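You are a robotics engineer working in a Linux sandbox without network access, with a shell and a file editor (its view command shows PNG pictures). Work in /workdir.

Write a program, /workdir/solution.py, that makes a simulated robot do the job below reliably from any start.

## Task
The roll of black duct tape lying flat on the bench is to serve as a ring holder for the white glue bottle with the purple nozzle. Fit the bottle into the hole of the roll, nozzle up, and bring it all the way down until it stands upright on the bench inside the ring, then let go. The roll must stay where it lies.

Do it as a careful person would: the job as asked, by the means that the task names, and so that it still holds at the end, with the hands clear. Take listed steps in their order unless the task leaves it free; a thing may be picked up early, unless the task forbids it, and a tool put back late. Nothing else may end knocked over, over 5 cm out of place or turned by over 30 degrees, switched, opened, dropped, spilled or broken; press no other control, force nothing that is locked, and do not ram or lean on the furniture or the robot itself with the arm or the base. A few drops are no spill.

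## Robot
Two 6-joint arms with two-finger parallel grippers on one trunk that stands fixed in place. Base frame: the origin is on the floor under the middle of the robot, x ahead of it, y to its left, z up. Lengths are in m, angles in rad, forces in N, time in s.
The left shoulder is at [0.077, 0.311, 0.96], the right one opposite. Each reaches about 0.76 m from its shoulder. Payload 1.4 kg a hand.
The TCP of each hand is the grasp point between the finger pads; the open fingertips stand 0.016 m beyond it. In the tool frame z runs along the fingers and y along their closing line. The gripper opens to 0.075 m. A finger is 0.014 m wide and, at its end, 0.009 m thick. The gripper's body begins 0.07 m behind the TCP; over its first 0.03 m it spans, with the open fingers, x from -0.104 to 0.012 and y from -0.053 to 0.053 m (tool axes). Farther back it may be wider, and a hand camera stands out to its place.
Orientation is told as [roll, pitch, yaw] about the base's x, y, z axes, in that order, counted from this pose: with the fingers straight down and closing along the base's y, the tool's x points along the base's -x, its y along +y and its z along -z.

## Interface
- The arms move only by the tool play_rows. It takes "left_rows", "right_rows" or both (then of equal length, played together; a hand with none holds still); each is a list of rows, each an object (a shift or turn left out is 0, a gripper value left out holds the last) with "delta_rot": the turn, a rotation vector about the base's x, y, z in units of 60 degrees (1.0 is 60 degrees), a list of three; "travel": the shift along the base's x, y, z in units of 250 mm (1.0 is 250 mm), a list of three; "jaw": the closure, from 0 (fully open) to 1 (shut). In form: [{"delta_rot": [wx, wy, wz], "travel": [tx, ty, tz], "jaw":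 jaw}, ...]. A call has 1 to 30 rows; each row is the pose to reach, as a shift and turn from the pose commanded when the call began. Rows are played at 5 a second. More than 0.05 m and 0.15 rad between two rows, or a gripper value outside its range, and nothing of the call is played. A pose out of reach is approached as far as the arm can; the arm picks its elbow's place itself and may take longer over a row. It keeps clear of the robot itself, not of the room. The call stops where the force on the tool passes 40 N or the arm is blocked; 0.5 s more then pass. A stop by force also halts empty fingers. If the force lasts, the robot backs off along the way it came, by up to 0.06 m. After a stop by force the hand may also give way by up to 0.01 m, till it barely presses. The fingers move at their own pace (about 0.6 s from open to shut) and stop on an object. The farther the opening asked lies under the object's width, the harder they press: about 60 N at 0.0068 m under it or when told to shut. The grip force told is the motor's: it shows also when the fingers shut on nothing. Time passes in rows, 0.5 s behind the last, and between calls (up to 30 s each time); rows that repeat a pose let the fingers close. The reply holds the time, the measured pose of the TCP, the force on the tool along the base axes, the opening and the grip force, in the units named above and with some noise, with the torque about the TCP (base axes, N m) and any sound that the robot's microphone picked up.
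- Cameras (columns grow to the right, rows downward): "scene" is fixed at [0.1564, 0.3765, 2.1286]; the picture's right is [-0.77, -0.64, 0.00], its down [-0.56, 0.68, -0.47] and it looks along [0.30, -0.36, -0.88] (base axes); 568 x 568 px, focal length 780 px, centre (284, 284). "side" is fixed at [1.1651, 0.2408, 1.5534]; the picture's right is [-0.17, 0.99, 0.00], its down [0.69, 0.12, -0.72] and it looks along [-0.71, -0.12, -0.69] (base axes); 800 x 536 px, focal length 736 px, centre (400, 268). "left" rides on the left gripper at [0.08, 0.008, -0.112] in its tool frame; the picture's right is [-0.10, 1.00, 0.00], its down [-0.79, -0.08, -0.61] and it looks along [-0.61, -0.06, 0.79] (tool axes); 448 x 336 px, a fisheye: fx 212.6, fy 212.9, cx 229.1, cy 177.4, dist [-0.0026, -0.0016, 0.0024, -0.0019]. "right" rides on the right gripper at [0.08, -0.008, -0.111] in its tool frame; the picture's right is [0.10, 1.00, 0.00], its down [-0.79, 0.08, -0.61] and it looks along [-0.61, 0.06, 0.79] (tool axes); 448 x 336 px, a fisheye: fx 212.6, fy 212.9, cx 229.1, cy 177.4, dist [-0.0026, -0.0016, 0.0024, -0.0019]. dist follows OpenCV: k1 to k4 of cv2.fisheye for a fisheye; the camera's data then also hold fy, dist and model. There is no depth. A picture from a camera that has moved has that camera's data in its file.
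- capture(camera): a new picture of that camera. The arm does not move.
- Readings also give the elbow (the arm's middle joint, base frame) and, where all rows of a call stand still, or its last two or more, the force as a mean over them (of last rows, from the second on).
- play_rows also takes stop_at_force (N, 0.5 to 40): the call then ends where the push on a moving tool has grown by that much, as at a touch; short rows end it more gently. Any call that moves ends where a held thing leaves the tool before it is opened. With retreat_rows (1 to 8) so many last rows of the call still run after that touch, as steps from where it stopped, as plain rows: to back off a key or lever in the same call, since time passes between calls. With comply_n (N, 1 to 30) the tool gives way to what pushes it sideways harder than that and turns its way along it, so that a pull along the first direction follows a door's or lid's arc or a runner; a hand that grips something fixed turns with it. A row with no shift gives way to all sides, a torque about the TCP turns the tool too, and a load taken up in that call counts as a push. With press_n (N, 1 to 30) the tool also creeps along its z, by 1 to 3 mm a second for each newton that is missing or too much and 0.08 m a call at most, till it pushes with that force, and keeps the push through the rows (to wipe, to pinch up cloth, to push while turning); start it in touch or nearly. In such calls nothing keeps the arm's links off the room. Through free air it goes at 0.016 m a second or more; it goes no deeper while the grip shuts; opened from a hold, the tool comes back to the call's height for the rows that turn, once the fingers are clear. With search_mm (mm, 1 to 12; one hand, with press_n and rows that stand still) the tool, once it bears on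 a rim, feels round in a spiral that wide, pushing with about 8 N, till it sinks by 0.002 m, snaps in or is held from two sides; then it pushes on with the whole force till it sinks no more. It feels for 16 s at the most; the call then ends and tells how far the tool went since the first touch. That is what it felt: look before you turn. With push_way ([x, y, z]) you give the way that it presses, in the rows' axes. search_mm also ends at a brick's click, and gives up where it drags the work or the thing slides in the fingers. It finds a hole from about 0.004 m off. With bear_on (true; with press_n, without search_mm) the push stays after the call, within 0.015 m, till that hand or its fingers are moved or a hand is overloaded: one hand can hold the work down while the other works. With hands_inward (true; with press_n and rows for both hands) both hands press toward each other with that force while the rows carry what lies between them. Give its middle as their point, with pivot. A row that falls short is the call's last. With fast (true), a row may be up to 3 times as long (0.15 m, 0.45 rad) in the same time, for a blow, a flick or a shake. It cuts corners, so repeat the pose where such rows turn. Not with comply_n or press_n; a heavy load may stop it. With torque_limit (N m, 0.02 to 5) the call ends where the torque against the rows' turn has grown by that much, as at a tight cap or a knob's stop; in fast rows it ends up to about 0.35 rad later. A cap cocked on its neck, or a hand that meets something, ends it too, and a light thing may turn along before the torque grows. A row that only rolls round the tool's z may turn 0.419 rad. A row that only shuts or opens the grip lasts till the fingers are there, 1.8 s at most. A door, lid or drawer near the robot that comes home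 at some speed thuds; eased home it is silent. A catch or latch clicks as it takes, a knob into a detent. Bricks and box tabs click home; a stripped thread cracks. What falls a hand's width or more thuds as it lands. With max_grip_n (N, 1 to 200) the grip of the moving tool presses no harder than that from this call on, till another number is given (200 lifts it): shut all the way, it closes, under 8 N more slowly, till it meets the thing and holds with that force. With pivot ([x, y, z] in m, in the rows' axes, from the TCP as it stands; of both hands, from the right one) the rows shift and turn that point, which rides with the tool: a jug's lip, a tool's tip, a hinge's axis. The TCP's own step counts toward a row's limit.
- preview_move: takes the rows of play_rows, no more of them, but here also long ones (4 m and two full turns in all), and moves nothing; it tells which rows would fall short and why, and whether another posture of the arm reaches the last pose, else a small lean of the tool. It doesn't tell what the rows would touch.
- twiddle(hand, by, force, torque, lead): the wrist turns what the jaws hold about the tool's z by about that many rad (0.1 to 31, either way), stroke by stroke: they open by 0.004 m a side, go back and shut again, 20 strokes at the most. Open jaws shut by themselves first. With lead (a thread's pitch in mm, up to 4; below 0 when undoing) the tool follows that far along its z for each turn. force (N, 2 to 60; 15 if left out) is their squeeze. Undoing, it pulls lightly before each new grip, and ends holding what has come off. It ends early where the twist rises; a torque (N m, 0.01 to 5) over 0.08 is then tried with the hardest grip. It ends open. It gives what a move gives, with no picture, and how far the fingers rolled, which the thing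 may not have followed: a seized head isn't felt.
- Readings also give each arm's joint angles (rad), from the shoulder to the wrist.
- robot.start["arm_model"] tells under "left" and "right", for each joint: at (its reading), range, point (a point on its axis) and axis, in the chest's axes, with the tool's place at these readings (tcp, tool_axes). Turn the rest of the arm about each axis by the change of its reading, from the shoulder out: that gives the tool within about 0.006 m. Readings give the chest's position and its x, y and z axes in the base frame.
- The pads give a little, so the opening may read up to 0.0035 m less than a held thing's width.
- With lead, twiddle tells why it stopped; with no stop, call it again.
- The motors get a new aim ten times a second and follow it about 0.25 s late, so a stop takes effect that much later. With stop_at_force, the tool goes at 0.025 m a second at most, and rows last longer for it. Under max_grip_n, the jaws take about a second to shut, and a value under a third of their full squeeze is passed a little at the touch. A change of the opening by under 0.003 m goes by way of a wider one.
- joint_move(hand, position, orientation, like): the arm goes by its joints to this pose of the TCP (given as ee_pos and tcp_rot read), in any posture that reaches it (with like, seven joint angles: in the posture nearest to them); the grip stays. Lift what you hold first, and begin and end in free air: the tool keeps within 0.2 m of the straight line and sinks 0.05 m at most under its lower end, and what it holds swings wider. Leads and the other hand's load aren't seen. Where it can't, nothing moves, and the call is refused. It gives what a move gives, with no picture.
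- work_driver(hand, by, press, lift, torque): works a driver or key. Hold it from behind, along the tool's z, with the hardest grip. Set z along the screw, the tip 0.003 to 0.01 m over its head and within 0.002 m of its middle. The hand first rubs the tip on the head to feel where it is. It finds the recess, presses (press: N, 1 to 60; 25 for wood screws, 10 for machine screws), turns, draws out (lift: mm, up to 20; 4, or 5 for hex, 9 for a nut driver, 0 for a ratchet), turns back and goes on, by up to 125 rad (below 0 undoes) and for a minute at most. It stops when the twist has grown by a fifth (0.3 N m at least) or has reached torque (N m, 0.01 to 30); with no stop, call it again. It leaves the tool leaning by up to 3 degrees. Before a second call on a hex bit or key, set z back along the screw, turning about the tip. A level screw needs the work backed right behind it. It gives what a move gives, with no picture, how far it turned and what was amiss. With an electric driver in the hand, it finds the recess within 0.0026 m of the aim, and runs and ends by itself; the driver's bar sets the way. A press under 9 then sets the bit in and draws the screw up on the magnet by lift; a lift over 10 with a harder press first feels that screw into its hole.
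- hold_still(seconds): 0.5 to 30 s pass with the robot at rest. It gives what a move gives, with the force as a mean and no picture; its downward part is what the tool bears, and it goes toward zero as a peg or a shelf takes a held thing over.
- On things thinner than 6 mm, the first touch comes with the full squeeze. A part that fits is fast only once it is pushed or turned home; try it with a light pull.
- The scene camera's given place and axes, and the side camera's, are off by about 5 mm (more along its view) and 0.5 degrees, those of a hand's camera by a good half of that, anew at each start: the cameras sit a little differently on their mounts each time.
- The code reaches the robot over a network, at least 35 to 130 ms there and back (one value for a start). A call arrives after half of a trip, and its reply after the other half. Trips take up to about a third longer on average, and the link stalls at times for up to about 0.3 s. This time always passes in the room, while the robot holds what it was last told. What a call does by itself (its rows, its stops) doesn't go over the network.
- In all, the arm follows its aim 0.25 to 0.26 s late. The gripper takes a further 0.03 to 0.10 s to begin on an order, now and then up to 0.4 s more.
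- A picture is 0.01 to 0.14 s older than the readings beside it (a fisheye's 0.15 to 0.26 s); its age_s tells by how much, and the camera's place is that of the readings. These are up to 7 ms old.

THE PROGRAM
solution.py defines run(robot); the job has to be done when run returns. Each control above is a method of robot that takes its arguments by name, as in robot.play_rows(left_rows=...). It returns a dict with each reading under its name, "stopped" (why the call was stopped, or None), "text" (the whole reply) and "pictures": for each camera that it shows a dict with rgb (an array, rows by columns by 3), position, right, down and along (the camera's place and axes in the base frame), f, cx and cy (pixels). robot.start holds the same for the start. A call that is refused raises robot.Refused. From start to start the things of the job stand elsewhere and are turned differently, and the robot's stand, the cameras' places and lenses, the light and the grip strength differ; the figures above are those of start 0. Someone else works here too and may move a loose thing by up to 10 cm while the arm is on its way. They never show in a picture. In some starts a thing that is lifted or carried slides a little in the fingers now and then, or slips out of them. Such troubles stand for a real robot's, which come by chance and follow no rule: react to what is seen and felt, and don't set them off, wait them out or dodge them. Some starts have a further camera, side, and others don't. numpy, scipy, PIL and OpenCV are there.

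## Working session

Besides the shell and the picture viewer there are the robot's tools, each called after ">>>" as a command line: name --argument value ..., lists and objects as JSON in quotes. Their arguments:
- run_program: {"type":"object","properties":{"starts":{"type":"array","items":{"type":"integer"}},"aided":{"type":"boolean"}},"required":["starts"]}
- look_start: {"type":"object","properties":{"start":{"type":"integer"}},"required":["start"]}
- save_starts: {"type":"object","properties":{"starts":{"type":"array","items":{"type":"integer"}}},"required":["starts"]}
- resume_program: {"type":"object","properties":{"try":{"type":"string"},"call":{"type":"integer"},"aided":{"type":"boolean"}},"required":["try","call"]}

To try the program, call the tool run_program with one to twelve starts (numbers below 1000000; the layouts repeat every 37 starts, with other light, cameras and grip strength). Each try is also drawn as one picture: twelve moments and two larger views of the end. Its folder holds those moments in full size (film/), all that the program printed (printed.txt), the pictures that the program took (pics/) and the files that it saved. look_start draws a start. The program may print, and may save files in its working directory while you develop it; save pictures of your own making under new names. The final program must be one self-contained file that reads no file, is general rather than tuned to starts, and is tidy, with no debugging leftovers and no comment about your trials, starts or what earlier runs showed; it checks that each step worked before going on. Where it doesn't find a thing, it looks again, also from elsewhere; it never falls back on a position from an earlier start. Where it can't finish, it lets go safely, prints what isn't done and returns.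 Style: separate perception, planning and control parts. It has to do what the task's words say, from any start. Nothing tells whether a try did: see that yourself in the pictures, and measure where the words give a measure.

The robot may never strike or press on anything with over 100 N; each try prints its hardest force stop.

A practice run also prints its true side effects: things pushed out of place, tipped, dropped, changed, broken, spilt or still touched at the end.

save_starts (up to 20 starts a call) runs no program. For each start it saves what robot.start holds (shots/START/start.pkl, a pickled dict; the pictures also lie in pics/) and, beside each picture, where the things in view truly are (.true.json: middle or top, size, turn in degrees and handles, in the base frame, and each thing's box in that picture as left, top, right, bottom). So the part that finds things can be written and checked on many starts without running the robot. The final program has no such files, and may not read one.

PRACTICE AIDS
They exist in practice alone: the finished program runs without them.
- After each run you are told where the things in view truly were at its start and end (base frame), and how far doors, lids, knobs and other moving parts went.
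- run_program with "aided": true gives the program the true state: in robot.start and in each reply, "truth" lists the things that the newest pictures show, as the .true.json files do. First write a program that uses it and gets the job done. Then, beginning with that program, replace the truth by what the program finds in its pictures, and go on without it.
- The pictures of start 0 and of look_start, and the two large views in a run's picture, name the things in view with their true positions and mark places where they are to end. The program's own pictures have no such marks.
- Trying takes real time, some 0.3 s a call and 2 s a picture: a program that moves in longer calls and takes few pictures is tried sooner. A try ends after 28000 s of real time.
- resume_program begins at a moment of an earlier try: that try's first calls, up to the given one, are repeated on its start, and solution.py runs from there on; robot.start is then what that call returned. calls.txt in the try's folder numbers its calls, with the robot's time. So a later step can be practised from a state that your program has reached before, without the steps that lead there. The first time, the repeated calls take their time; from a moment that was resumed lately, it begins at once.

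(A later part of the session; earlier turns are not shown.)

```bash
cd /workdir && ls && wc -l src/*.py && cat src/a_geom.py src/b_shapes.py
```

```text
an1.py
an2.py
an3.py
base.py
build.sh
cal0.py
cal1.py
cal_ims.pkl
cal_poses.pkl
dbg.py
exp1.py
exp2.py
exp3.py
exp4.py
mont.py
pics
reach.py
rep.py
runs
shots
show.py
solution.py
src
start0
summ.py
t_find.py
t_find2.py
t_plan.py
v
  161 src/a_geom.py
  160 src/b_shapes.py
  208 src/c_fit.py
  205 src/c_fit_old.py
   76 src/d_arm0.py
   79 src/d_find.py
  139 src/e_world.py
  200 src/f_plan.py
   97 src/g_arm.py
  219 src/h_job.py
   73 src/z_debug.py
 1617 total
import cv2
import numpy as np

# ----------------------------------------------------------------------------
# Geometry
# ----------------------------------------------------------------------------

UP = np.array([0.0, 0.0, 1.0])
FINGERS_DOWN = np.diag([-1.0, 1.0, -1.0])


def rotation(vector):
    return cv2.Rodrigues(np.asarray(vector, float))[0]


def rotation_vector(matrix):
    axis = 0.5 * np.array([matrix[2, 1] - matrix[1, 2], matrix[0, 2] - matrix[2, 0],
                           matrix[1, 0] - matrix[0, 1]])
    sine, cosine = np.linalg.norm(axis), 0.5 * (np.trace(matrix) - 1)
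    if cosine < -0.99:
        return cv2.Rodrigues(np.ascontiguousarray(matrix))[0].ravel()
    return axis if sine < 1e-9 else axis * np.arctan2(sine, cosine) / sine


def squared_up(axes):
    """The rotation nearest to axes that were rounded."""
    left, _, right = np.linalg.svd(axes)
    return left @ right


def unit(vectors):
    return vectors / np.maximum(np.linalg.norm(vectors, axis=-1, keepdims=True), 1e-12)


def level(angle):
    """Horizontal unit vector with this compass angle."""
    return np.array([np.cos(angle), np.sin(angle), 0.0])


def bearing(vector):
    return np.arctan2(vector[1], vector[0])


def wrap(angle, period=2 * np.pi):
    return (angle + period / 2) % period - period / 2


class Pose:
    """A place p and axes R (columns)."""

    def __init__(self, p=(0.0, 0.0, 0.0), R=None):
        self.p = np.array(p, float)
        self.R = np.eye(3) if R is None else np.array(R, float)

    def __matmul__(self, other):
        return Pose(self.R @ other.p + self.p, self.R @ other.R)

    def inverse(self):
        return Pose(-self.R.T @ self.p, self.R.T)

    def apply(self, points):
        return np.asarray(points) @ self.R.T + self.p

    def moved(self, shift=(0.0, 0.0, 0.0), turn=(0.0, 0.0, 0.0)):
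        return Pose(self.p + shift, rotation(turn) @ self.R)

    def minus(self, other):
        """Shift and turn that lead from the other pose to this one."""
        return np.r_[self.p - other.p, rotation_vector(self.R @ other.R.T)]

    def toward(self, other, share):
        step = share * other.minus(self)
        return self.moved(step[:3], step[3:])

    @property
    def yaw(self):
        return bearing(self.R[:, 0])

    @property
    def heading(self):
        """Of a tool: the compass angle that its fingers point to."""
        return bearing(np.cross(self.R[:, 1], UP))

    @property
    def tilt(self):
        return np.arccos(np.clip(self.R[2, 2], -1, 1))


def steps_between(start, goal, stride):
    """Poses on the straight way to the goal, a stride apart at most; 1 rad counts as 0.3 m."""
    change = goal.minus(start)
    count = int(max(np.linalg.norm(change[:3]), 0.3 * np.linalg.norm(change[3:])) / stride) + 1
    return [start.toward(goal, k / count) for k in range(1, count + 1)]


def upright(place, yaw=0.0):
    return Pose(place, rotation(yaw * UP))


def tool_pose(place, heading, dip):
    """Fingers along the heading, dipping below the horizontal, closing horizontally."""
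    return Pose(place, rotation(heading * UP) @ rotation([0, dip - np.pi / 2, 0]) @ FINGERS_DOWN)


def backed(tool, back, rise):
    """A tool's pose drawn back level against its heading, and raised."""
    return tool.moved(rise * UP - back * level(tool.heading))


def distance(a, b):
    """Horizontal distance between two places."""
    return np.linalg.norm((a - b)[..., :2], axis=-1)


class Chain:
    """Kinematics of one arm, as its motors read it."""

    def __init__(self, start, side):
        model = start["arm_model"][side]
        chest = Pose(start["chest position"], np.array(start["chest axes"]).T)
        self.home = np.array(model["at"])
        self.limits = np.array(model["range"])
        self.points = chest.apply(model["point"])
        self.axes = unit(np.array(model["axis"]) @ chest.R.T)
        self.tool = chest @ Pose(model["tcp"], squared_up(np.array(model["tool_axes"]).T))
        self.root = self.points[0]

    def links(self, joints):
        """The tool's pose, and a point and the direction of every joint's axis."""
        frame, points, axes = Pose(), [], []
        for point, axis, change in zip(self.points, self.axes, joints - self.home):
            points.append(frame.apply(point))
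            axes.append(frame.R @ axis)
            turn = rotation(axis * change)
            frame = frame @ Pose(point - turn @ point, turn)
        return frame @ self.tool, np.array(points), np.array(axes)

    def forward(self, joints):
        return self.links(joints)[0]

    def spare_reach(self, joints):
        """How much farther from the shoulder the wrist could go."""
        shoulder, elbow, wrist = self.links(joints)[1][[1, 3, 4]]
        return np.linalg.norm(elbow - shoulder) + np.linalg.norm(wrist - elbow) - np.linalg.norm(wrist - shoulder)

    def inverse(self, goal, seed=None):
        """Joint angles for the goal, or None where it is out of reach."""
        joints, miss = np.array(self.home if seed is None else seed), np.inf
        for _ in range(40):
            pose, points, axes = self.links(joints)
            error = goal.minus(pose) * [1, 1, 1, 0.3, 0.3, 0.3]
            last, miss = miss, np.linalg.norm(error)
            if miss < 5e-5:
                return joints
            if miss > last:
                break
            jacobian = np.vstack([np.cross(axes, pose.p - points).T, 0.3 * axes.T])
            step = jacobian.T @ np.linalg.solve(jacobian @ jacobian.T + 2e-5 * np.eye(6), error)
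            step *= min(1.0, 0.4 / max(np.abs(step).max(), 1e-9))
            joints = np.clip(joints + step, *self.limits.T)
        return None


# ----------------------------------------------------------------------------
# Shapes of the things
# ----------------------------------------------------------------------------

# What an edge looks like, going from its inner to its outer side.
ANY_STEP, PURPLE_ENDS, DARK_ENDS, BROWN_ENDS = range(4)


class Loft:
    """A solid of stacked superellipses: rows of height, half length, half width, exponent."""

    def __init__(self, rows, hole=0.0):
        self.rows, self.hole = np.array(rows), hole
        self.height = self.rows[-1, 0]
        self.centre = 0.5 * self.height * UP
        self.radius = np.hypot(0.5 * self.height, self.rows[:, 1].max())
        angles = np.linspace(0, 2 * np.pi, 121)
        points, normals = [], []
        for low, high in zip(self.rows[:-1], self.rows[1:]):
            count = 2 + int(np.linalg.norm((high - low)[:3]) / 0.0025)
            strip = np.array([self.section(row, angles) for row in np.linspace(low, high, count)])
            points.append(strip)
            normals.append(unit(np.cross(np.gradient(strip, axis=1), np.gradient(strip, axis=0))))
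        ends = np.ones_like(points[0][:1]) * UP
        self.points = np.concatenate([points[0][:1], *points, points[-1][-1:]])
        self.normals = np.concatenate([-ends, *normals, ends])
        self.marks = []

    @staticmethod
    def section(row, angles):
        z, a, b, n = row
        x, y = np.cos(angles), np.sin(angles)
        scale = (np.abs(x) ** n + np.abs(y) ** n) ** (-1 / n)
        return np.stack(np.broadcast_arrays(a * scale * x, b * scale * y, z), axis=-1)

    def row_at(self, z):
        return [z] + [np.interp(z, self.rows[:, 0], column) for column in self.rows.T[1:]]

    def contains(self, points):
        x, y, z = np.moveaxis(points, -1, 0)
        _, a, b, n = self.row_at(z)
        return ((z > 0) & (z < self.height) & (x * x + y * y >= self.hole ** 2)
                & (np.abs(x / a) ** n + np.abs(y / b) ** n < 1))

    def mark(self, points, facing, outward, kind):
        """Adds a line on the surface where the colour changes."""
        self.marks.append((points, np.gradient(points, axis=0), facing + 0 * points,
                           outward + 0 * points, kind))

    def outline_kind(self, points):
        raise NotImplementedError

    def is_round(self, kinds):
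        """Which edges look the same from every side."""
        raise NotImplementedError

    def edges(self, eye):
        """Points of the outline and the marks seen from the eye, the way across each, its kind."""
        facing = np.sum(self.normals * (eye - self.points), axis=-1)
        points, across = [], []
        for a, b in ((np.s_[:, :-1], np.s_[:, 1:]), (np.s_[:-1], np.s_[1:])):
            flips = facing[a] * facing[b] < 0
            share = (facing[a][flips] / (facing[a][flips] - facing[b][flips]))[:, None]
            points.append((1 - share) * self.points[a][flips] + share * self.points[b][flips])
            across.append((1 - share) * self.normals[a][flips] + share * self.normals[b][flips])
        kinds = [self.outline_kind(part) for part in points]
        for line, tangent, normal, outward, kind in self.marks:
            sight = unit(eye - line)
            way = np.cross(tangent, sight)
            way *= np.sign(np.sum(way * outward, axis=1))[:, None]
            seen = np.sum(sight * normal, axis=1) > 0.25
            points.append(line[seen])
            across.append(way[seen])
            kinds.append(np.full(seen.sum(), kind))
        return np.concatenate(points), unit(np.concatenate(across)), np.concatenate(kinds)


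class BottleShape(Loft):
    """The glue bottle: origin under its middle, x along its long side."""

    ROWS = [(0.0000, 0.0298, 0.0165, 2.65), (0.0015, 0.0319, 0.0188, 2.65), (0.0045, 0.0326, 0.0206, 2.65),
            (0.0120, 0.0330, 0.0209, 2.65), (0.0920, 0.0332, 0.0210, 2.65), (0.0970, 0.0326, 0.0206, 2.65),
            (0.1020, 0.0305, 0.0192, 2.65), (0.1080, 0.0266, 0.0168, 2.55), (0.1150, 0.0215, 0.0153, 2.50),
            (0.1220, 0.0168, 0.0145, 2.20), (0.1280, 0.0133, 0.0130, 2.00), (0.1329, 0.0122, 0.0122, 2.00),
            (0.1334, 0.0147, 0.0147, 2.00), (0.1482, 0.0147, 0.0147, 2.00), (0.1513, 0.0074, 0.0074, 2.00),
            (0.1750, 0.0028, 0.0028, 2.00)]
    CAP_BOTTOM, CAP_MIDDLE = 0.1334, 0.141
    # The two labels: angle round the body of the middle and to each side, lower and upper edge.
    LABELS = [(-np.pi / 2, 1.097, 0.0132, 0.0882), (np.pi / 2, 0.936, 0.0161, 0.0769)]

    def __init__(self):
        super().__init__(self.ROWS)
        for side, half, bottom, top in self.LABELS:
            for z, way in ((bottom, -UP), (top, UP)):
                line = self.section(self.row_at(z), side + np.linspace(-half, half, 36))
                self.mark(line, unit(np.cross(np.gradient(line, axis=0), UP)), way, DARK_ENDS)
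            for sign in (-1, 1):
                heights = np.linspace(bottom + 0.002, top - 0.002, 36)
                line = self.section(self.row_at(heights), side + sign * half)
                onward = self.section(self.row_at(heights), side + sign * half + 0.01) - line
                self.mark(line, unit(np.cross(onward, UP)), sign * onward, DARK_ENDS)
        rim = self.section(self.row_at(self.CAP_BOTTOM), np.linspace(0, 2 * np.pi, 60))
        self.mark(rim, unit(rim * [1, 1, 0]), -UP, PURPLE_ENDS)

    def outline_kind(self, points):
        return np.where(points[:, 2] > self.CAP_BOTTOM - 1e-4, PURPLE_ENDS, ANY_STEP)

    def is_round(self, kinds):
        return kinds == PURPLE_ENDS


class RollShape(Loft):
    """The tape roll: origin under the middle of its hole."""

    OUTER, CORE, HOLE, HEIGHT = 0.0480, 0.0399, 0.0370, 0.0497

    def __init__(self):
        super().__init__([(z, self.OUTER, self.OUTER, 2.0) for z in (0.0, self.HEIGHT)], self.HOLE)
        for radius, kind in ((self.CORE, BROWN_ENDS), (self.HOLE, DARK_ENDS)):
            line = self.section((self.HEIGHT, radius, radius, 2.0), np.linspace(0, 2 * np.pi, 120))
            self.mark(line, UP, line * [1, 1, 0], kind)
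        rim = self.section(self.rows[-1], np.linspace(0, 2 * np.pi, 120))
        self.mark(rim, unit(rim * [1, 1, 0]), UP, DARK_ENDS)

    def outline_kind(self, points):
        return np.full(len(points), DARK_ENDS)

    def is_round(self, kinds):
        return np.full(len(kinds), True)


class HandShape:
    """A rough solid of a gripper in its tool frame, for what it hides and what it may touch."""

    centre, radius = np.array([-0.01, 0.0, -0.09]), 0.15
    CAMERA = np.array([0.08, 0.0, -0.12])
    # Balls that enclose the open fingers, the body, the wrist and the camera: x, y, z, radius.
    BALLS = np.array([(0.0, 0.043, 0.006, 0.012), (0.0, -0.043, 0.006, 0.012),
                      (-0.015, 0.045, -0.035, 0.028), (-0.015, -0.045, -0.035, 0.028),
                      (-0.075, 0.03, -0.1, 0.04), (-0.075, -0.03, -0.1, 0.04),
                      (-0.02, 0.03, -0.1, 0.04), (-0.02, -0.03, -0.1, 0.04),
                      (-0.045, 0.0, -0.17, 0.05), (-0.07, 0.0, -0.23, 0.06),
                      (0.035, 0.0, -0.14, 0.025), (*CAMERA, 0.028)])

    def __init__(self, opening):
        self.opening = opening

    def contains(self, points):
        x, y, z = np.moveaxis(points, -1, 0)
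        back = (0.016 - z) / 0.086
        beside = np.abs(y) - self.opening / 2
        fingers = ((back > -0.03) & (back < 1) & (x < 0.008 + 0.008 * back) & (x > -0.008 - 0.06 * back)
                   & (beside > 0) & (beside < 0.010 + 0.03 * back))
        body = (z < -0.068) & (z > -0.2) & (x < 0.018) & (x > -0.104) & (np.abs(y) < 0.06)
        return fingers | body | (np.linalg.norm(points - self.CAMERA, axis=-1) < 0.022)


BOTTLE, ROLL = BottleShape(), RollShape()
```

```bash
cd /workdir && cat src/c_fit.py src/d_find.py
```

```text
# ----------------------------------------------------------------------------
# Perception: fitting the shapes to pictures
# ----------------------------------------------------------------------------

class Body:
    """Something with a pose, which may ride on another body. A shape makes it show in pictures."""

    def __init__(self, pose, shape=None, carrier=None):
        self.shape, self.carrier = shape, carrier
        self.pose = pose

    @property
    def pose(self):
        return self.carrier.pose @ self.local if self.carrier else self.local

    @pose.setter
    def pose(self, pose):
        self.local = self.carrier.pose.inverse() @ pose if self.carrier else pose

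    def ride_on(self, carrier):
        pose, self.carrier = self.pose, carrier
        self.pose = pose

    def lineage(self):
        return [self] + (self.carrier.lineage() if self.carrier else [])


def slack(shift, turn):
    """How far a pose may be off: along and about x, y and z."""
    return np.r_[np.broadcast_to(shift, 3), np.broadcast_to(turn, 3)]


def camera_pose(picture):
    axes = np.column_stack([picture["right"], picture["down"], picture["along"]])
    return Pose(picture["position"], squared_up(axes))


class View(Body):
    """A picture with its camera; the pose's axes are right, down and along."""

    def __init__(self, picture, pose, carrier=None):
        super().__init__(pose, carrier=carrier)
        self.focal = np.array([picture["f"], picture.get("fy", picture["f"])], float)
        self.middle = np.array([picture["cx"], picture["cy"]], float) - 0.5
        self.fisheye = picture.get("model") == "fisheye"
        self.dist = np.array(picture.get("dist", ()), float)
        self.rgb = picture["rgb"]
        red, green, blue = np.moveaxis(cv2.GaussianBlur(self.rgb.astype(np.float32), (0, 0), 0.6), -1, 0)
        grey = (red + green + blue) / 3
        purple = np.clip(np.minimum(blue - green, 2 * (red - green)) / (blue + 25), 0, 1)
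        brown = np.clip((red - blue) / (red + 25), 0, 1)
        self.layers = np.dstack([grey / 255, purple, brown])

    def project(self, points):
        local = self.pose.inverse().apply(points)
        if self.fisheye:
            off = np.maximum(np.hypot(local[..., 0], local[..., 1]), 1e-9)
            angle = np.arctan2(off, local[..., 2])
            scale = angle * np.polyval(np.r_[self.dist[::-1], 1], np.minimum(angle, 1.3) ** 2) / off
        else:
            scale = 1 / np.maximum(local[..., 2], 1e-3)
        return local[..., :2] * scale[..., None] * self.focal + self.middle

    def shows(self, pixels, margin=3):
        height, width = self.layers.shape[:2]
        inside = np.all((pixels > margin) & (pixels < np.array([width, height]) - 1 - margin), axis=-1)
        if self.fisheye:
            inside &= np.linalg.norm(pixels - self.middle, axis=-1) < 0.49 * width - margin
        return inside

    def sample(self, pixels):
        grid = pixels.reshape(len(pixels), -1, 2).astype(np.float32)
        values = cv2.remap(self.layers, grid, None, cv2.INTER_LINEAR, borderMode=cv2.BORDER_REPLICATE)
        return values.reshape(pixels.shape[:-1] + (3,))


def hidden(eye, points, bodies):
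    """Which points lie behind one of the bodies."""
    result = np.zeros(len(points), bool)
    for body in bodies:
        frame, shape = body.pose.inverse(), body.shape
        local = frame.apply(points)
        sight = frame.apply(eye) - local
        length = np.linalg.norm(sight, axis=1)
        sight /= length[:, None]
        middle = np.sum((shape.centre - local) * sight, axis=1)
        half = shape.radius ** 2 - np.sum((shape.centre - local) ** 2, axis=1) + middle ** 2
        half = np.sqrt(np.maximum(half, 0))
        near, far = np.maximum(middle - half, 0.002), np.minimum(middle + half, length - 0.04)
        rays = np.flatnonzero((far > near) & ~result)
        steps = np.linspace(near[rays], far[rays], 28, axis=1)
        result[rays] = shape.contains(local[rays, None] + steps[..., None] * sight[rays, None]).any(axis=1)
    return result


def step_height(change, brightness, kinds):
    """How much a change of a view's layers across an edge looks like that kind of edge."""
    grey, purple, brown = np.moveaxis(change, -1, 0)
    grey = grey / (0.25 + 0.5 * brightness)
    return np.choose(kinds, [
        np.sqrt(grey ** 2 + 0.2 * (purple ** 2 + brown ** 2)),
        np.maximum(-purple, 0) * (0.6 + 2 * np.abs(grey)),
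        np.maximum(grey, 0),
        np.maximum(-brown - grey, 0) * (brown < 0)])


class Edges:
    """A thing's edges as one view should show them, and the picture's steps near each."""

    def __init__(self, view, thing, scenery, reach=5):
        self.view, self.thing = view, thing
        local, across, kinds = thing.shape.edges(thing.pose.inverse().apply(view.pose.p))
        pixels = view.project(thing.pose.apply(local))
        keep = np.unique(np.round(pixels / 2.5).astype(int) @ [4, 40000] + kinds, return_index=True)[1]
        keep = keep[view.shows(pixels[keep])]
        outside = thing.pose.apply(local[keep] + 0.0008 * across[keep])
        keep = keep[~hidden(view.pose.p, outside, {thing, *scenery})]
        self.local, self.across, self.kinds, self.pixels = local[keep], across[keep], kinds[keep], pixels[keep]
        self.count = len(keep)
        self.normals = unit(view.project(thing.pose.apply(self.local + 0.0005 * self.across)) - self.pixels)
        self.reach = reach
        self.offsets = self.strength = np.zeros((0, 1))
        if self.count:
            self.find_steps()

    def find_steps(self):
        """Across each edge point: where steps of the right kind sit, and how clear they are."""
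        along = np.arange(-self.reach - 1.5, self.reach + 1.75, 0.5)
        line = self.pixels[:, None] + along[:, None] * self.normals[:, None]
        tangent = self.normals[:, None, ::-1] * [1, -1]
        values = np.mean([self.view.sample(line + k * tangent) for k in (-1.2, 0.0, 1.2)], axis=0)
        brightness = values[..., 0].mean(axis=1, keepdims=True)
        height = step_height(values[:, 4:] - values[:, :-4], brightness, self.kinds[:, None])
        before, here, after = height[:, :-2], height[:, 1:-1], height[:, 2:]
        peak = (here > before) & (here >= after) & self.view.shows(line[:, 3:-3], margin=1)
        self.offsets = along[3:-3] + peak * 0.25 * (after - before) / np.maximum(2 * here - before - after, 1e-6)
        self.strength = peak * here ** 2 / (here ** 2 + 0.10 ** 2)

    def match(self, spread):
        """Offset from each edge point to the steps near it, and how far they are trusted."""
        pixels = self.view.project(self.thing.pose.apply(self.local))
        gaps = self.offsets - np.sum((pixels - self.pixels) * self.normals, axis=1)[:, None]
        votes = self.strength * np.exp(-0.5 * (gaps / spread) ** 2)
        total = votes.sum(axis=1)
        return np.sum(votes * gaps, axis=1) / (total + 1e-9), total / (total + 0.25)

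    def slopes(self):
        """The edge points, and the pixels that each moves across its edge when it is shifted."""
        points = self.thing.pose.apply(self.local)
        moved = self.view.project(points[:, None] + 1e-4 * np.eye(3)) - self.view.project(points)[:, None]
        return points, np.sum(moved * self.normals[:, None], axis=-1) / 1e-4

    def support(self):
        """For each edge point, how much better than chance the picture has a step on it."""
        near = np.max(self.strength * np.exp(-0.5 * (self.offsets / 0.9) ** 2), axis=1)
        return near - 0.55 * self.strength.sum(axis=1) / self.reach


def fit(slacks, views, things, scenery, spreads):
    """Moves the bodies in slacks till the things' edges lie on the pictures' steps.

    The spreads are the widths in pixels within which steps attract, stage by stage.
    """
    slots = {body: slice(6 * k, 6 * k + 6) for k, body in enumerate(slacks)}
    beliefs = {body: Body(body.pose, carrier=body.carrier) for body in slacks}

    def belief_equations(body):
        rows = np.zeros((6, 6 * len(slots)))
        rows[:, slots[body]] = np.eye(6)
        return np.c_[rows, beliefs[body].pose.minus(body.pose)] / slacks[body][:, None]

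    def edge_equations(edges, spread):
        gaps, trust = edges.match(spread)
        points, slopes = edges.slopes()
        rows = np.zeros((edges.count, 6 * len(slots)))
        for end, sign in ((edges.thing, 1), (edges.view, -1)):
            for body in slots.keys() & end.lineage():
                rows[:, slots[body]] += sign * np.c_[slopes, np.cross(points - body.pose.p, slopes)]
        return np.c_[rows, gaps] * np.sqrt(trust)[:, None] / (1.5 * spread)

    for spread in spreads:
        found = [Edges(view, thing, scenery, int(2.5 * spread + 2)) for view in views for thing in things]
        for _ in range(4):
            system = np.vstack([belief_equations(body) for body in slots]
                               + [edge_equations(edges, spread) for edges in found if edges.count])
            rows, errors = system[:, :-1], system[:, -1]
            step = np.linalg.solve(rows.T @ rows, rows.T @ errors)
            for body, slot in slots.items():
                body.pose = body.pose.moved(step[slot][:3], step[slot][3:])


def agreement(views, things, scenery):
    """How well the things' edges show in the views: about 0.1 by chance, 0.3 and more when right."""
    support = np.concatenate([Edges(view, thing, scenery).support() for view in views for thing in things])
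    return support.sum() / (len(support) + 10)


def fit_from_best(body, starts, leeway, views, things, scenery, spreads):
    """Fits one body from each starting pose and leaves it at the best result."""
    results = []
    for start in starts:
        body.pose = start
        fit({body: leeway}, views, things, scenery, spreads)
        results.append((agreement(views, things, scenery), body.pose))
    score, body.pose = max(results, key=lambda result: result[0])
    return score


# ----------------------------------------------------------------------------
# Perception: searching the pictures
# ----------------------------------------------------------------------------

BENCH = 0.80
FOUND = 0.27
WORK_AREA = np.mgrid[0.34:0.96:0.007, -0.56:0.56:0.007, BENCH:BENCH + 0.5].reshape(3, -1).T


def rate(view, points, across, kinds, width):
    """For each trial placing of edge points (first axis), how well the picture steps across them."""
    pixels = view.project(points)
    normals = unit(view.project(points + 0.0005 * across) - pixels)
    inner, outer = view.sample(pixels - width * normals), view.sample(pixels + width * normals)
    height = step_height(outer - inner, 0.5 * (inner + outer)[..., 0], kinds)
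    return np.mean(view.shows(pixels) * height ** 2 / (height ** 2 + 0.25 ** 2), axis=-1)


def peaks(trials, scores, apart, count):
    """The best few trials that differ from each other by more than apart."""
    scores, best = np.array(scores), []
    while len(best) < count and scores.size and scores.max() > 0:
        best.append(trials[np.argmax(scores)])
        scores[np.linalg.norm(trials - best[-1], axis=1) <= apart] = 0
    return best


def thinned(count, most):
    return np.linspace(0, count - 1, min(count, most)).astype(int)


def likely_places(view, shape):
    """Places on the bench where the round part of the shape matches the picture best."""
    places = WORK_AREA[view.shows(view.project(WORK_AREA + shape.centre), margin=0)]
    if not len(places):
        return []
    sight = places - view.pose.p
    distance = np.median(np.linalg.norm(sight[:, :2], axis=1))
    points, across, kinds = shape.edges(np.array([-distance, 0, view.pose.p[2] - BENCH]))
    keep = np.flatnonzero(shape.is_round(kinds))
    keep = keep[thinned(len(keep), 70)]
    forward = unit(sight * [1, 1, 0])
    axes = np.stack([forward, np.cross(UP, forward), UP + 0 * forward], axis=1)
    scores = rate(view, points[keep] @ axes + places[:, None], across[keep] @ axes, kinds[keep], 2.5)
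    return peaks(places, scores, 0.025, 4)


def find(view, shape, scenery):
    """Searches a whole picture for a thing standing on the bench; gives its pose or None."""
    yaws = np.radians(np.arange(0, 360, 30)) if shape is BOTTLE else [0.0]
    leeway = slack([0.02, 0.02, 0.03], 0.06) if view.carrier else slack([0.02, 0.02, 0.006], 0.01)
    leeway[5] = 0.4
    best, pose = FOUND, None
    for place in likely_places(view, shape):
        thing = Body(upright(place), shape)
        starts = [upright(place, yaw) for yaw in yaws]
        score = fit_from_best(thing, starts, leeway, [view], [thing], scenery, (2.5, 1.5, 1.0))
        if score > best:
            best, pose = score, upright([*thing.pose.p[:2], BENCH], thing.pose.yaw)
    return pose


def likely_turns(view, things, scenery, span):
    """Turns of a camera about itself that lay the things' edges best on its picture."""
    found = [Edges(view, thing, scenery) for thing in things]
    keep = thinned(sum(edges.count for edges in found), 160)
    if len(keep) < 20:
        return []
    eye = view.pose.p
    points = np.concatenate([edges.thing.pose.apply(edges.local) for edges in found])[keep] - eye
    across = np.concatenate([edges.across @ edges.thing.pose.R.T for edges in found])[keep]
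    kinds = np.concatenate([edges.kinds for edges in found])[keep]
    swings = np.arange(-span, span, 0.012)
    turns = np.stack(np.meshgrid(swings, swings, [-0.3 * span, 0, 0.3 * span]), axis=-1).reshape(-1, 3)
    turns = turns @ view.pose.R.T
    matrices = np.array([rotation(turn) for turn in turns])
    return peaks(turns, rate(view, points @ matrices + eye, across @ matrices, kinds, 3.0), 0.05, 3)
```

```bash
cd /workdir && cat src/e_world.py src/f_plan.py
```

```text
# ----------------------------------------------------------------------------
# Perception: keeping track of the things and the hands
# ----------------------------------------------------------------------------

SIDES = ("left", "right")
CONFIRMED = 0.17


class Setback(Exception):
    """A step did not work; the message says what was seen or felt."""


def tool_reading(reply, side):
    roll, pitch, yaw = reply[side + "_tcp_rot"]
    axes = rotation([0, 0, yaw]) @ rotation([0, pitch, 0]) @ rotation([roll, 0, 0])
    return Pose(reply[side + "_ee_pos"], axes @ FINGERS_DOWN)


class Hand(Body):
    """A gripper's true pose. It rides on the motors' reading, off by what the pictures show.

    The doubt in that offset, up to 1, grows as the hand moves and shrinks with each look.
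    """

    def __init__(self, start, side):
        reading = tool_reading(start, side)
        super().__init__(reading, HandShape(start[side + "_opening"]), Body(reading))
        self.mount = reading.inverse() @ camera_pose(start["pictures"][side])
        self.doubt = 1.0

    def follow(self, reading):
        step = reading.minus(self.carrier.pose)
        self.doubt = min(1.0, self.doubt + np.linalg.norm(step[:3]) / 0.35 + np.linalg.norm(step[3:]) / 1.5)
        self.carrier.pose = reading

    def reading_for(self, pose):
        return pose @ self.local.inverse()

    def leeway(self):
        return self.doubt * slack(0.010, 0.06)


class World:
    """Where the bottle, the roll and the hands are, as far as the pictures tell."""

    def __init__(self, robot):
        self.robot = robot
        self.fixed_cameras = sorted(set(robot.start["pictures"]) - set(SIDES))
        self.hands = {side: Hand(robot.start, side) for side in SIDES}
        self.bottle, self.roll = Body(Pose(), BOTTLE), Body(Pose(), ROLL)
        self.things = [self.bottle, self.roll]
        self.scenery = [*self.things, *self.hands.values()]

    def view(self, camera):
        picture = self.robot.capture(camera=camera)["pictures"][camera]
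        hand = self.hands.get(camera)
        if hand is None:
            return View(picture, camera_pose(picture))
        hand.follow(camera_pose(picture) @ hand.mount.inverse())
        return View(picture, hand.pose @ hand.mount, hand)

    def survey(self, cameras):
        """Searches for both things afresh, if possible in one picture. Tells whether it found them."""
        for hand in self.hands.values():
            hand.doubt = 1.0
        bottle = roll = None
        for camera in cameras:
            view, scenery = self.view(camera), list(self.hands.values())
            seen_bottle = find(view, BOTTLE, scenery)
            seen_roll = find(view, ROLL, scenery + ([Body(seen_bottle, BOTTLE)] if seen_bottle else []))
            bottle, roll = seen_bottle or bottle, seen_roll or roll
            if seen_bottle and seen_roll:
                break
        if bottle and roll:
            self.bottle.pose, self.roll.pose = bottle, roll
        return bool(bottle and roll)

    def look(self, slide=None):
        """Measures the things and the hands with both hand cameras.

        The bottle is taken to stand on the bench, unless slide says how far it may have sunk.
        """
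        views = [self.view(side) for side in SIDES]
        before = [(body, body.local) for body in self.scenery]
        self.measure(views, slide)
        try:
            self.confirm(views)
        except Setback:
            for body, local in before:
                body.local = local
            raise
        for hand in self.hands.values():
            hand.doubt = 0.1

    def measure(self, views, slide):
        for view in views:
            if view.carrier.doubt > 0.3:
                self.find_hand(view)
        slacks = {hand: hand.leeway() for hand in self.hands.values()}
        slacks[self.roll] = slack([0.001, 0.001, 0.0001], 0.0005)
        slacks[self.bottle] = slack([0.004, 0.004, 0.0005], [0.003, 0.003, 0.15])
        if slide is not None:
            slacks[self.bottle] = slack(0.004, [0.04, 0.04, 0.15])
            starts = [self.bottle.pose.moved(-depth * UP) for depth in np.arange(0, slide + 0.001, 0.006)]
            fit_from_best(self.bottle, starts, slacks[self.bottle], views, [self.bottle], self.scenery,
                          (4.0, 2.5, 1.5))
        fit(slacks, views, self.things, self.scenery, (4.0, 2.5, 1.5, 1.0, 1.0))

    def find_hand(self, view):
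        """Corrects a hand that has moved far, by the things that its camera shows."""
        hand, eye = view.carrier, view.pose.p
        things = [thing for thing in self.things if thing.carrier is not hand]
        turns = likely_turns(view, things, self.scenery, 0.18 * hand.doubt)
        starts = [Pose(eye - rotation(turn) @ eye, rotation(turn)) @ hand.pose for turn in turns]
        before = hand.pose
        score = fit_from_best(hand, [before, *starts], hand.leeway(), [view], things, self.scenery,
                              (5.0, 3.5, 2.5, 1.5))
        if score < CONFIRMED:
            hand.pose = before

    def confirm(self, views):
        for thing, name in zip(self.things, ("bottle", "roll")):
            if agreement(views, [thing], self.scenery) < CONFIRMED:
                raise Setback(f"the {name} does not show where it was expected")
        for view, side in zip(views, SIDES):
            if agreement([view], self.things, self.scenery) < CONFIRMED:
                raise Setback(f"the {side} camera does not show the things where they were expected")

    def off_centre(self):
        """How far the bottle's foot is, seen from above, from the middle of the hole."""
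        return distance(self.bottle.pose.p, self.roll.pose.p)

    def bottle_stands(self):
        return abs(self.bottle.pose.p[2] - BENCH) < 0.005 and self.bottle.pose.tilt < 0.08

    def bottle_is_in_ring(self):
        return self.bottle_stands() and self.off_centre() < 0.016


# ----------------------------------------------------------------------------
# Planning
# ----------------------------------------------------------------------------

BODY_GRIP, CAP_GRIP = 0.084, BOTTLE.CAP_MIDDLE
# The dips of the fingers to try for each height of grip, with a cost for each.
DIPS = {BODY_GRIP: {0.44: 0.0, 0.35: 0.5, 0.54: 0.5}, CAP_GRIP: {0.44: 0.0, 0.26: 0.5, 0.09: 1.5}}
MOST_SKEW = 0.55
APPROACH = ((0.13, 0.07), (0.075, 0.005), (-0.002, 0.0))
RETREAT = (0.11, 0.03)
CARRY_HEIGHT, HOP_HEIGHT, BESIDE_ROLL = 0.012, ROLL.HEIGHT + 0.016, 0.10
STAGING_COST, CAP_INSERTION_COST, FAILURE_COST = 3.0, 8.0, 1.5


class Transfer:
    """One way to take the bottle and set it down again, in the ring or at a better place."""

    def __init__(self, side, height, dip, heading, place, last_heading, cost):
        self.side, self.height, self.dip, self.cost = side, height, dip, cost
        self.heading, self.place, self.last_heading = heading, place, last_heading

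    def tool(self, foot, heading):
        return tool_pose(foot + self.height * UP, heading, self.dip)

    def approach(self, bottle):
        grasp = tool_pose(bottle.apply(self.height * UP), self.heading, self.dip)
        return [backed(grasp, *stage) for stage in APPROACH]


def other(side):
    return SIDES[1 - SIDES.index(side)]


def way_through(poses, stride=0.03):
    return poses[:1] + [pose for a, b in zip(poses, poses[1:]) for pose in steps_between(a, b, stride)]


def hand_balls(poses):
    centres = np.concatenate([pose.apply(HandShape.BALLS[:, :3]) for pose in poses])
    return centres, np.tile(HandShape.BALLS[:, 3], len(poses))


def clearance(poses, things=(), other_hand=()):
    """Least room between a hand at these poses and the bench, the things and the other hand."""
    centres, radii = hand_balls(poses)
    room = centres[:, 2] - BENCH
    for thing in things:
        local = thing.pose.inverse().apply(centres)
        beside = np.maximum(np.hypot(local[:, 0], local[:, 1]) - thing.shape.rows[:, 1].max(), 0)
        room = np.minimum(room, np.hypot(beside, np.maximum(local[:, 2] - thing.shape.height, 0)))
    if other_hand:
        others, sizes = hand_balls(other_hand)
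        gaps = np.linalg.norm(centres[:, None] - others, axis=-1) - sizes
        room = np.minimum(room, gaps.min(axis=1) - 0.025)
    return np.min(room - radii)


class Planner:
    def __init__(self, start, world):
        self.chains = {side: Chain(start, side) for side in SIDES}
        self.world = world
        self.known_holds = {}
        self.failures = []

    def reaches(self, side, poses):
        chain, joints = self.chains[side], None
        for pose in poses:
            joints = chain.inverse(self.world.hands[side].reading_for(pose), joints)
            if joints is None or chain.spare_reach(joints) < 0.003:
                return False
        return True

    def holds(self, side, foot, height, dip):
        """The headings at which an arm can hold a bottle standing there, with a cost for each."""
        key = (side, *np.round(foot, 3), height, dip)
        if key not in self.known_holds:
            chain, holds = self.chains[side], {}
            for swing in np.radians(np.arange(-60, 61, 10)):
                heading = bearing(foot - chain.root) + swing
                joints = chain.inverse(tool_pose(foot + height * UP, heading, dip))
                if joints is not None:
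                    stretch = max(0.05 - chain.spare_reach(joints), 0) / 0.025
                    holds[heading] = (swing / 0.7) ** 2 + stretch ** 3
            self.known_holds[key] = holds
        return self.known_holds[key]

    def transfers(self, side, height, foot, place):
        failures = sum((failed.side, failed.height) == (side, height) for failed in self.failures)
        for dip, cost in DIPS[height].items():
            for heading, first_cost in self.holds(side, foot, height, dip).items():
                for last_heading, last_cost in self.holds(side, place, height, dip).items():
                    total = cost + first_cost + last_cost + 0.5 * (last_heading - heading) ** 2
                    yield Transfer(side, height, dip, heading, place, last_heading, total + FAILURE_COST * failures)

    def beside_roll(self, foot):
        """Where the bottle, carried low from there, is raised to get over the rim."""
        roll = self.world.roll.pose.p
        return roll + (foot - roll) * min(1.0, BESIDE_ROLL / distance(foot, roll))

    def goes_into_ring(self, transfer):
        return distance(transfer.place, self.world.roll.pose.p) < ROLL.HOLE

    def carrying_poses(self, transfer, foot):
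        feet = [transfer.place + CARRY_HEIGHT * UP, transfer.place]
        if self.goes_into_ring(transfer):
            beside = self.beside_roll(foot)
            feet = [beside + CARRY_HEIGHT * UP, beside + HOP_HEIGHT * UP,
                    transfer.place + HOP_HEIGHT * UP, transfer.place]
        poses = [transfer.tool(foot + CARRY_HEIGHT * UP, transfer.heading)]
        poses += [transfer.tool(place, transfer.last_heading) for place in feet]
        return poses + [backed(poses[-1], *RETREAT)]

    def best(self, transfers, bottle):
        """The cheapest of the transfers whose whole way is free and within reach."""
        for transfer in sorted(transfers, key=lambda transfer: transfer.cost):
            poses = transfer.approach(bottle) + self.carrying_poses(transfer, bottle.p)
            if clearance(way_through(poses), [self.world.roll]) > 0.012 and self.reaches(transfer.side, poses):
                return transfer
        return None

    def insertion(self, bottle, height):
        """The best way to put the bottle from this pose straight into the ring."""
        transfers = []
        for side in SIDES:
            for transfer in self.transfers(side, height, bottle.p, self.world.roll.pose.p):
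                skew = abs(wrap(transfer.heading - bottle.yaw, np.pi))
                transfer.cost += (skew / 0.35) ** 2 if height == BODY_GRIP else CAP_INSERTION_COST
                if height == CAP_GRIP or skew < MOST_SKEW:
                    transfers.append(transfer)
        return self.best(transfers, bottle)

    def staging(self, bottle):
        """The best way to turn the bottle by its cap, or bring it nearer, for a grip on its body.

        It is set down only on the line to the roll, where the bench is sure to be.
        """
        transfers = []
        beside = self.beside_roll(bottle.p)
        for place in np.linspace(bottle.p, beside, 1 + int(distance(bottle.p, beside) / 0.05)):
            for chain in self.chains.values():
                yaw = bearing(place - chain.root)
                sequel = self.insertion(upright(place, yaw), BODY_GRIP)
                for side in SIDES if sequel else ():
                    for transfer in self.transfers(side, CAP_GRIP, bottle.p, place):
                        skew = wrap(bottle.yaw + transfer.last_heading - transfer.heading - yaw, np.pi)
                        transfer.cost += STAGING_COST + sequel.cost + (skew / 0.2) ** 2
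                        transfer.cost += 5 * distance(place, bottle.p)
                        if abs(skew) < 0.5 * MOST_SKEW:
                            transfers.append(transfer)
        return self.best(transfers, bottle)

    def next_transfer(self):
        bottle = self.world.bottle.pose
        direct = self.insertion(bottle, BODY_GRIP)
        if direct and direct.cost < STAGING_COST:
            return direct
        options = [option for option in (direct, self.staging(bottle), self.insertion(bottle, CAP_GRIP)) if option]
        if not options:
            raise Setback("no arm can take the bottle to the roll")
        return min(options, key=lambda option: option.cost)

    def rest_pose(self, side):
        outward = np.sign(self.chains[side].root[1])
        return tool_pose([0.30, 0.36 * outward, BENCH + 0.24], -0.5 * outward, 0.95)

    def overlook_pose(self, side):
        outward = np.sign(self.chains[side].root[1])
        return tool_pose([0.44, 0.18 * outward, BENCH + 0.33], -0.15 * outward, 1.1)

    def watch_pose(self, side, working_poses):
        """A pose for the free hand that shows the things from the side, clear of the working hand."""
        roll, outward = self.world.roll.pose, np.sign(self.chains[side].root[1])
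        rim = roll.apply(ROLL.section(ROLL.rows[-1], np.linspace(0, 2 * np.pi, 24)))
        working, options = way_through(working_poses), []
        for heading in -outward * np.radians(np.arange(20, 91, 10)):
            for gap in np.arange(0.18, 0.52, 0.04):
                pose = tool_pose(roll.p - gap * level(heading) + 0.16 * UP, heading, 0.7)
                blocked = hidden(pose.apply(HandShape.CAMERA), rim, [self.world.bottle]).mean()
                parallel = abs(np.cos(heading - working[-1].heading))
                swing = heading - bearing(pose.p - self.chains[side].root)
                options.append((gap + 0.3 * blocked + 0.15 * parallel ** 2 + 0.05 * swing ** 2, pose))
        for _, pose in sorted(options, key=lambda option: option[0]):
            if clearance([pose], self.world.things, working) > 0.04 and self.reaches(side, [pose]):
                return pose
        return self.rest_pose(side)

    def route(self, side, goal):
        """Waypoints that bring an empty hand to the goal without touching anything."""
        start, rest = self.world.hands[side].pose, self.rest_pose(side)
        obstacles = self.world.things, [self.world.hands[other(side)].pose]
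        room = min(0.03, clearance([start, goal], *obstacles) - 0.003)
        away, near = backed(start, 0.08, 0.04), backed(goal, 0.08, 0.04)
        high = [Pose([*pose.p[:2], BENCH + 0.3], pose.R) for pose in (start, goal)]
        for vias in ([], [near], [away], [away, near], [rest], [away, rest, near], high):
            way = way_through([start, *vias, goal])
            if clearance(way, *obstacles) > room and self.reaches(side, way[1:]):
                return [*vias, goal]
        raise Setback(f"the {side} hand has no free way")
```

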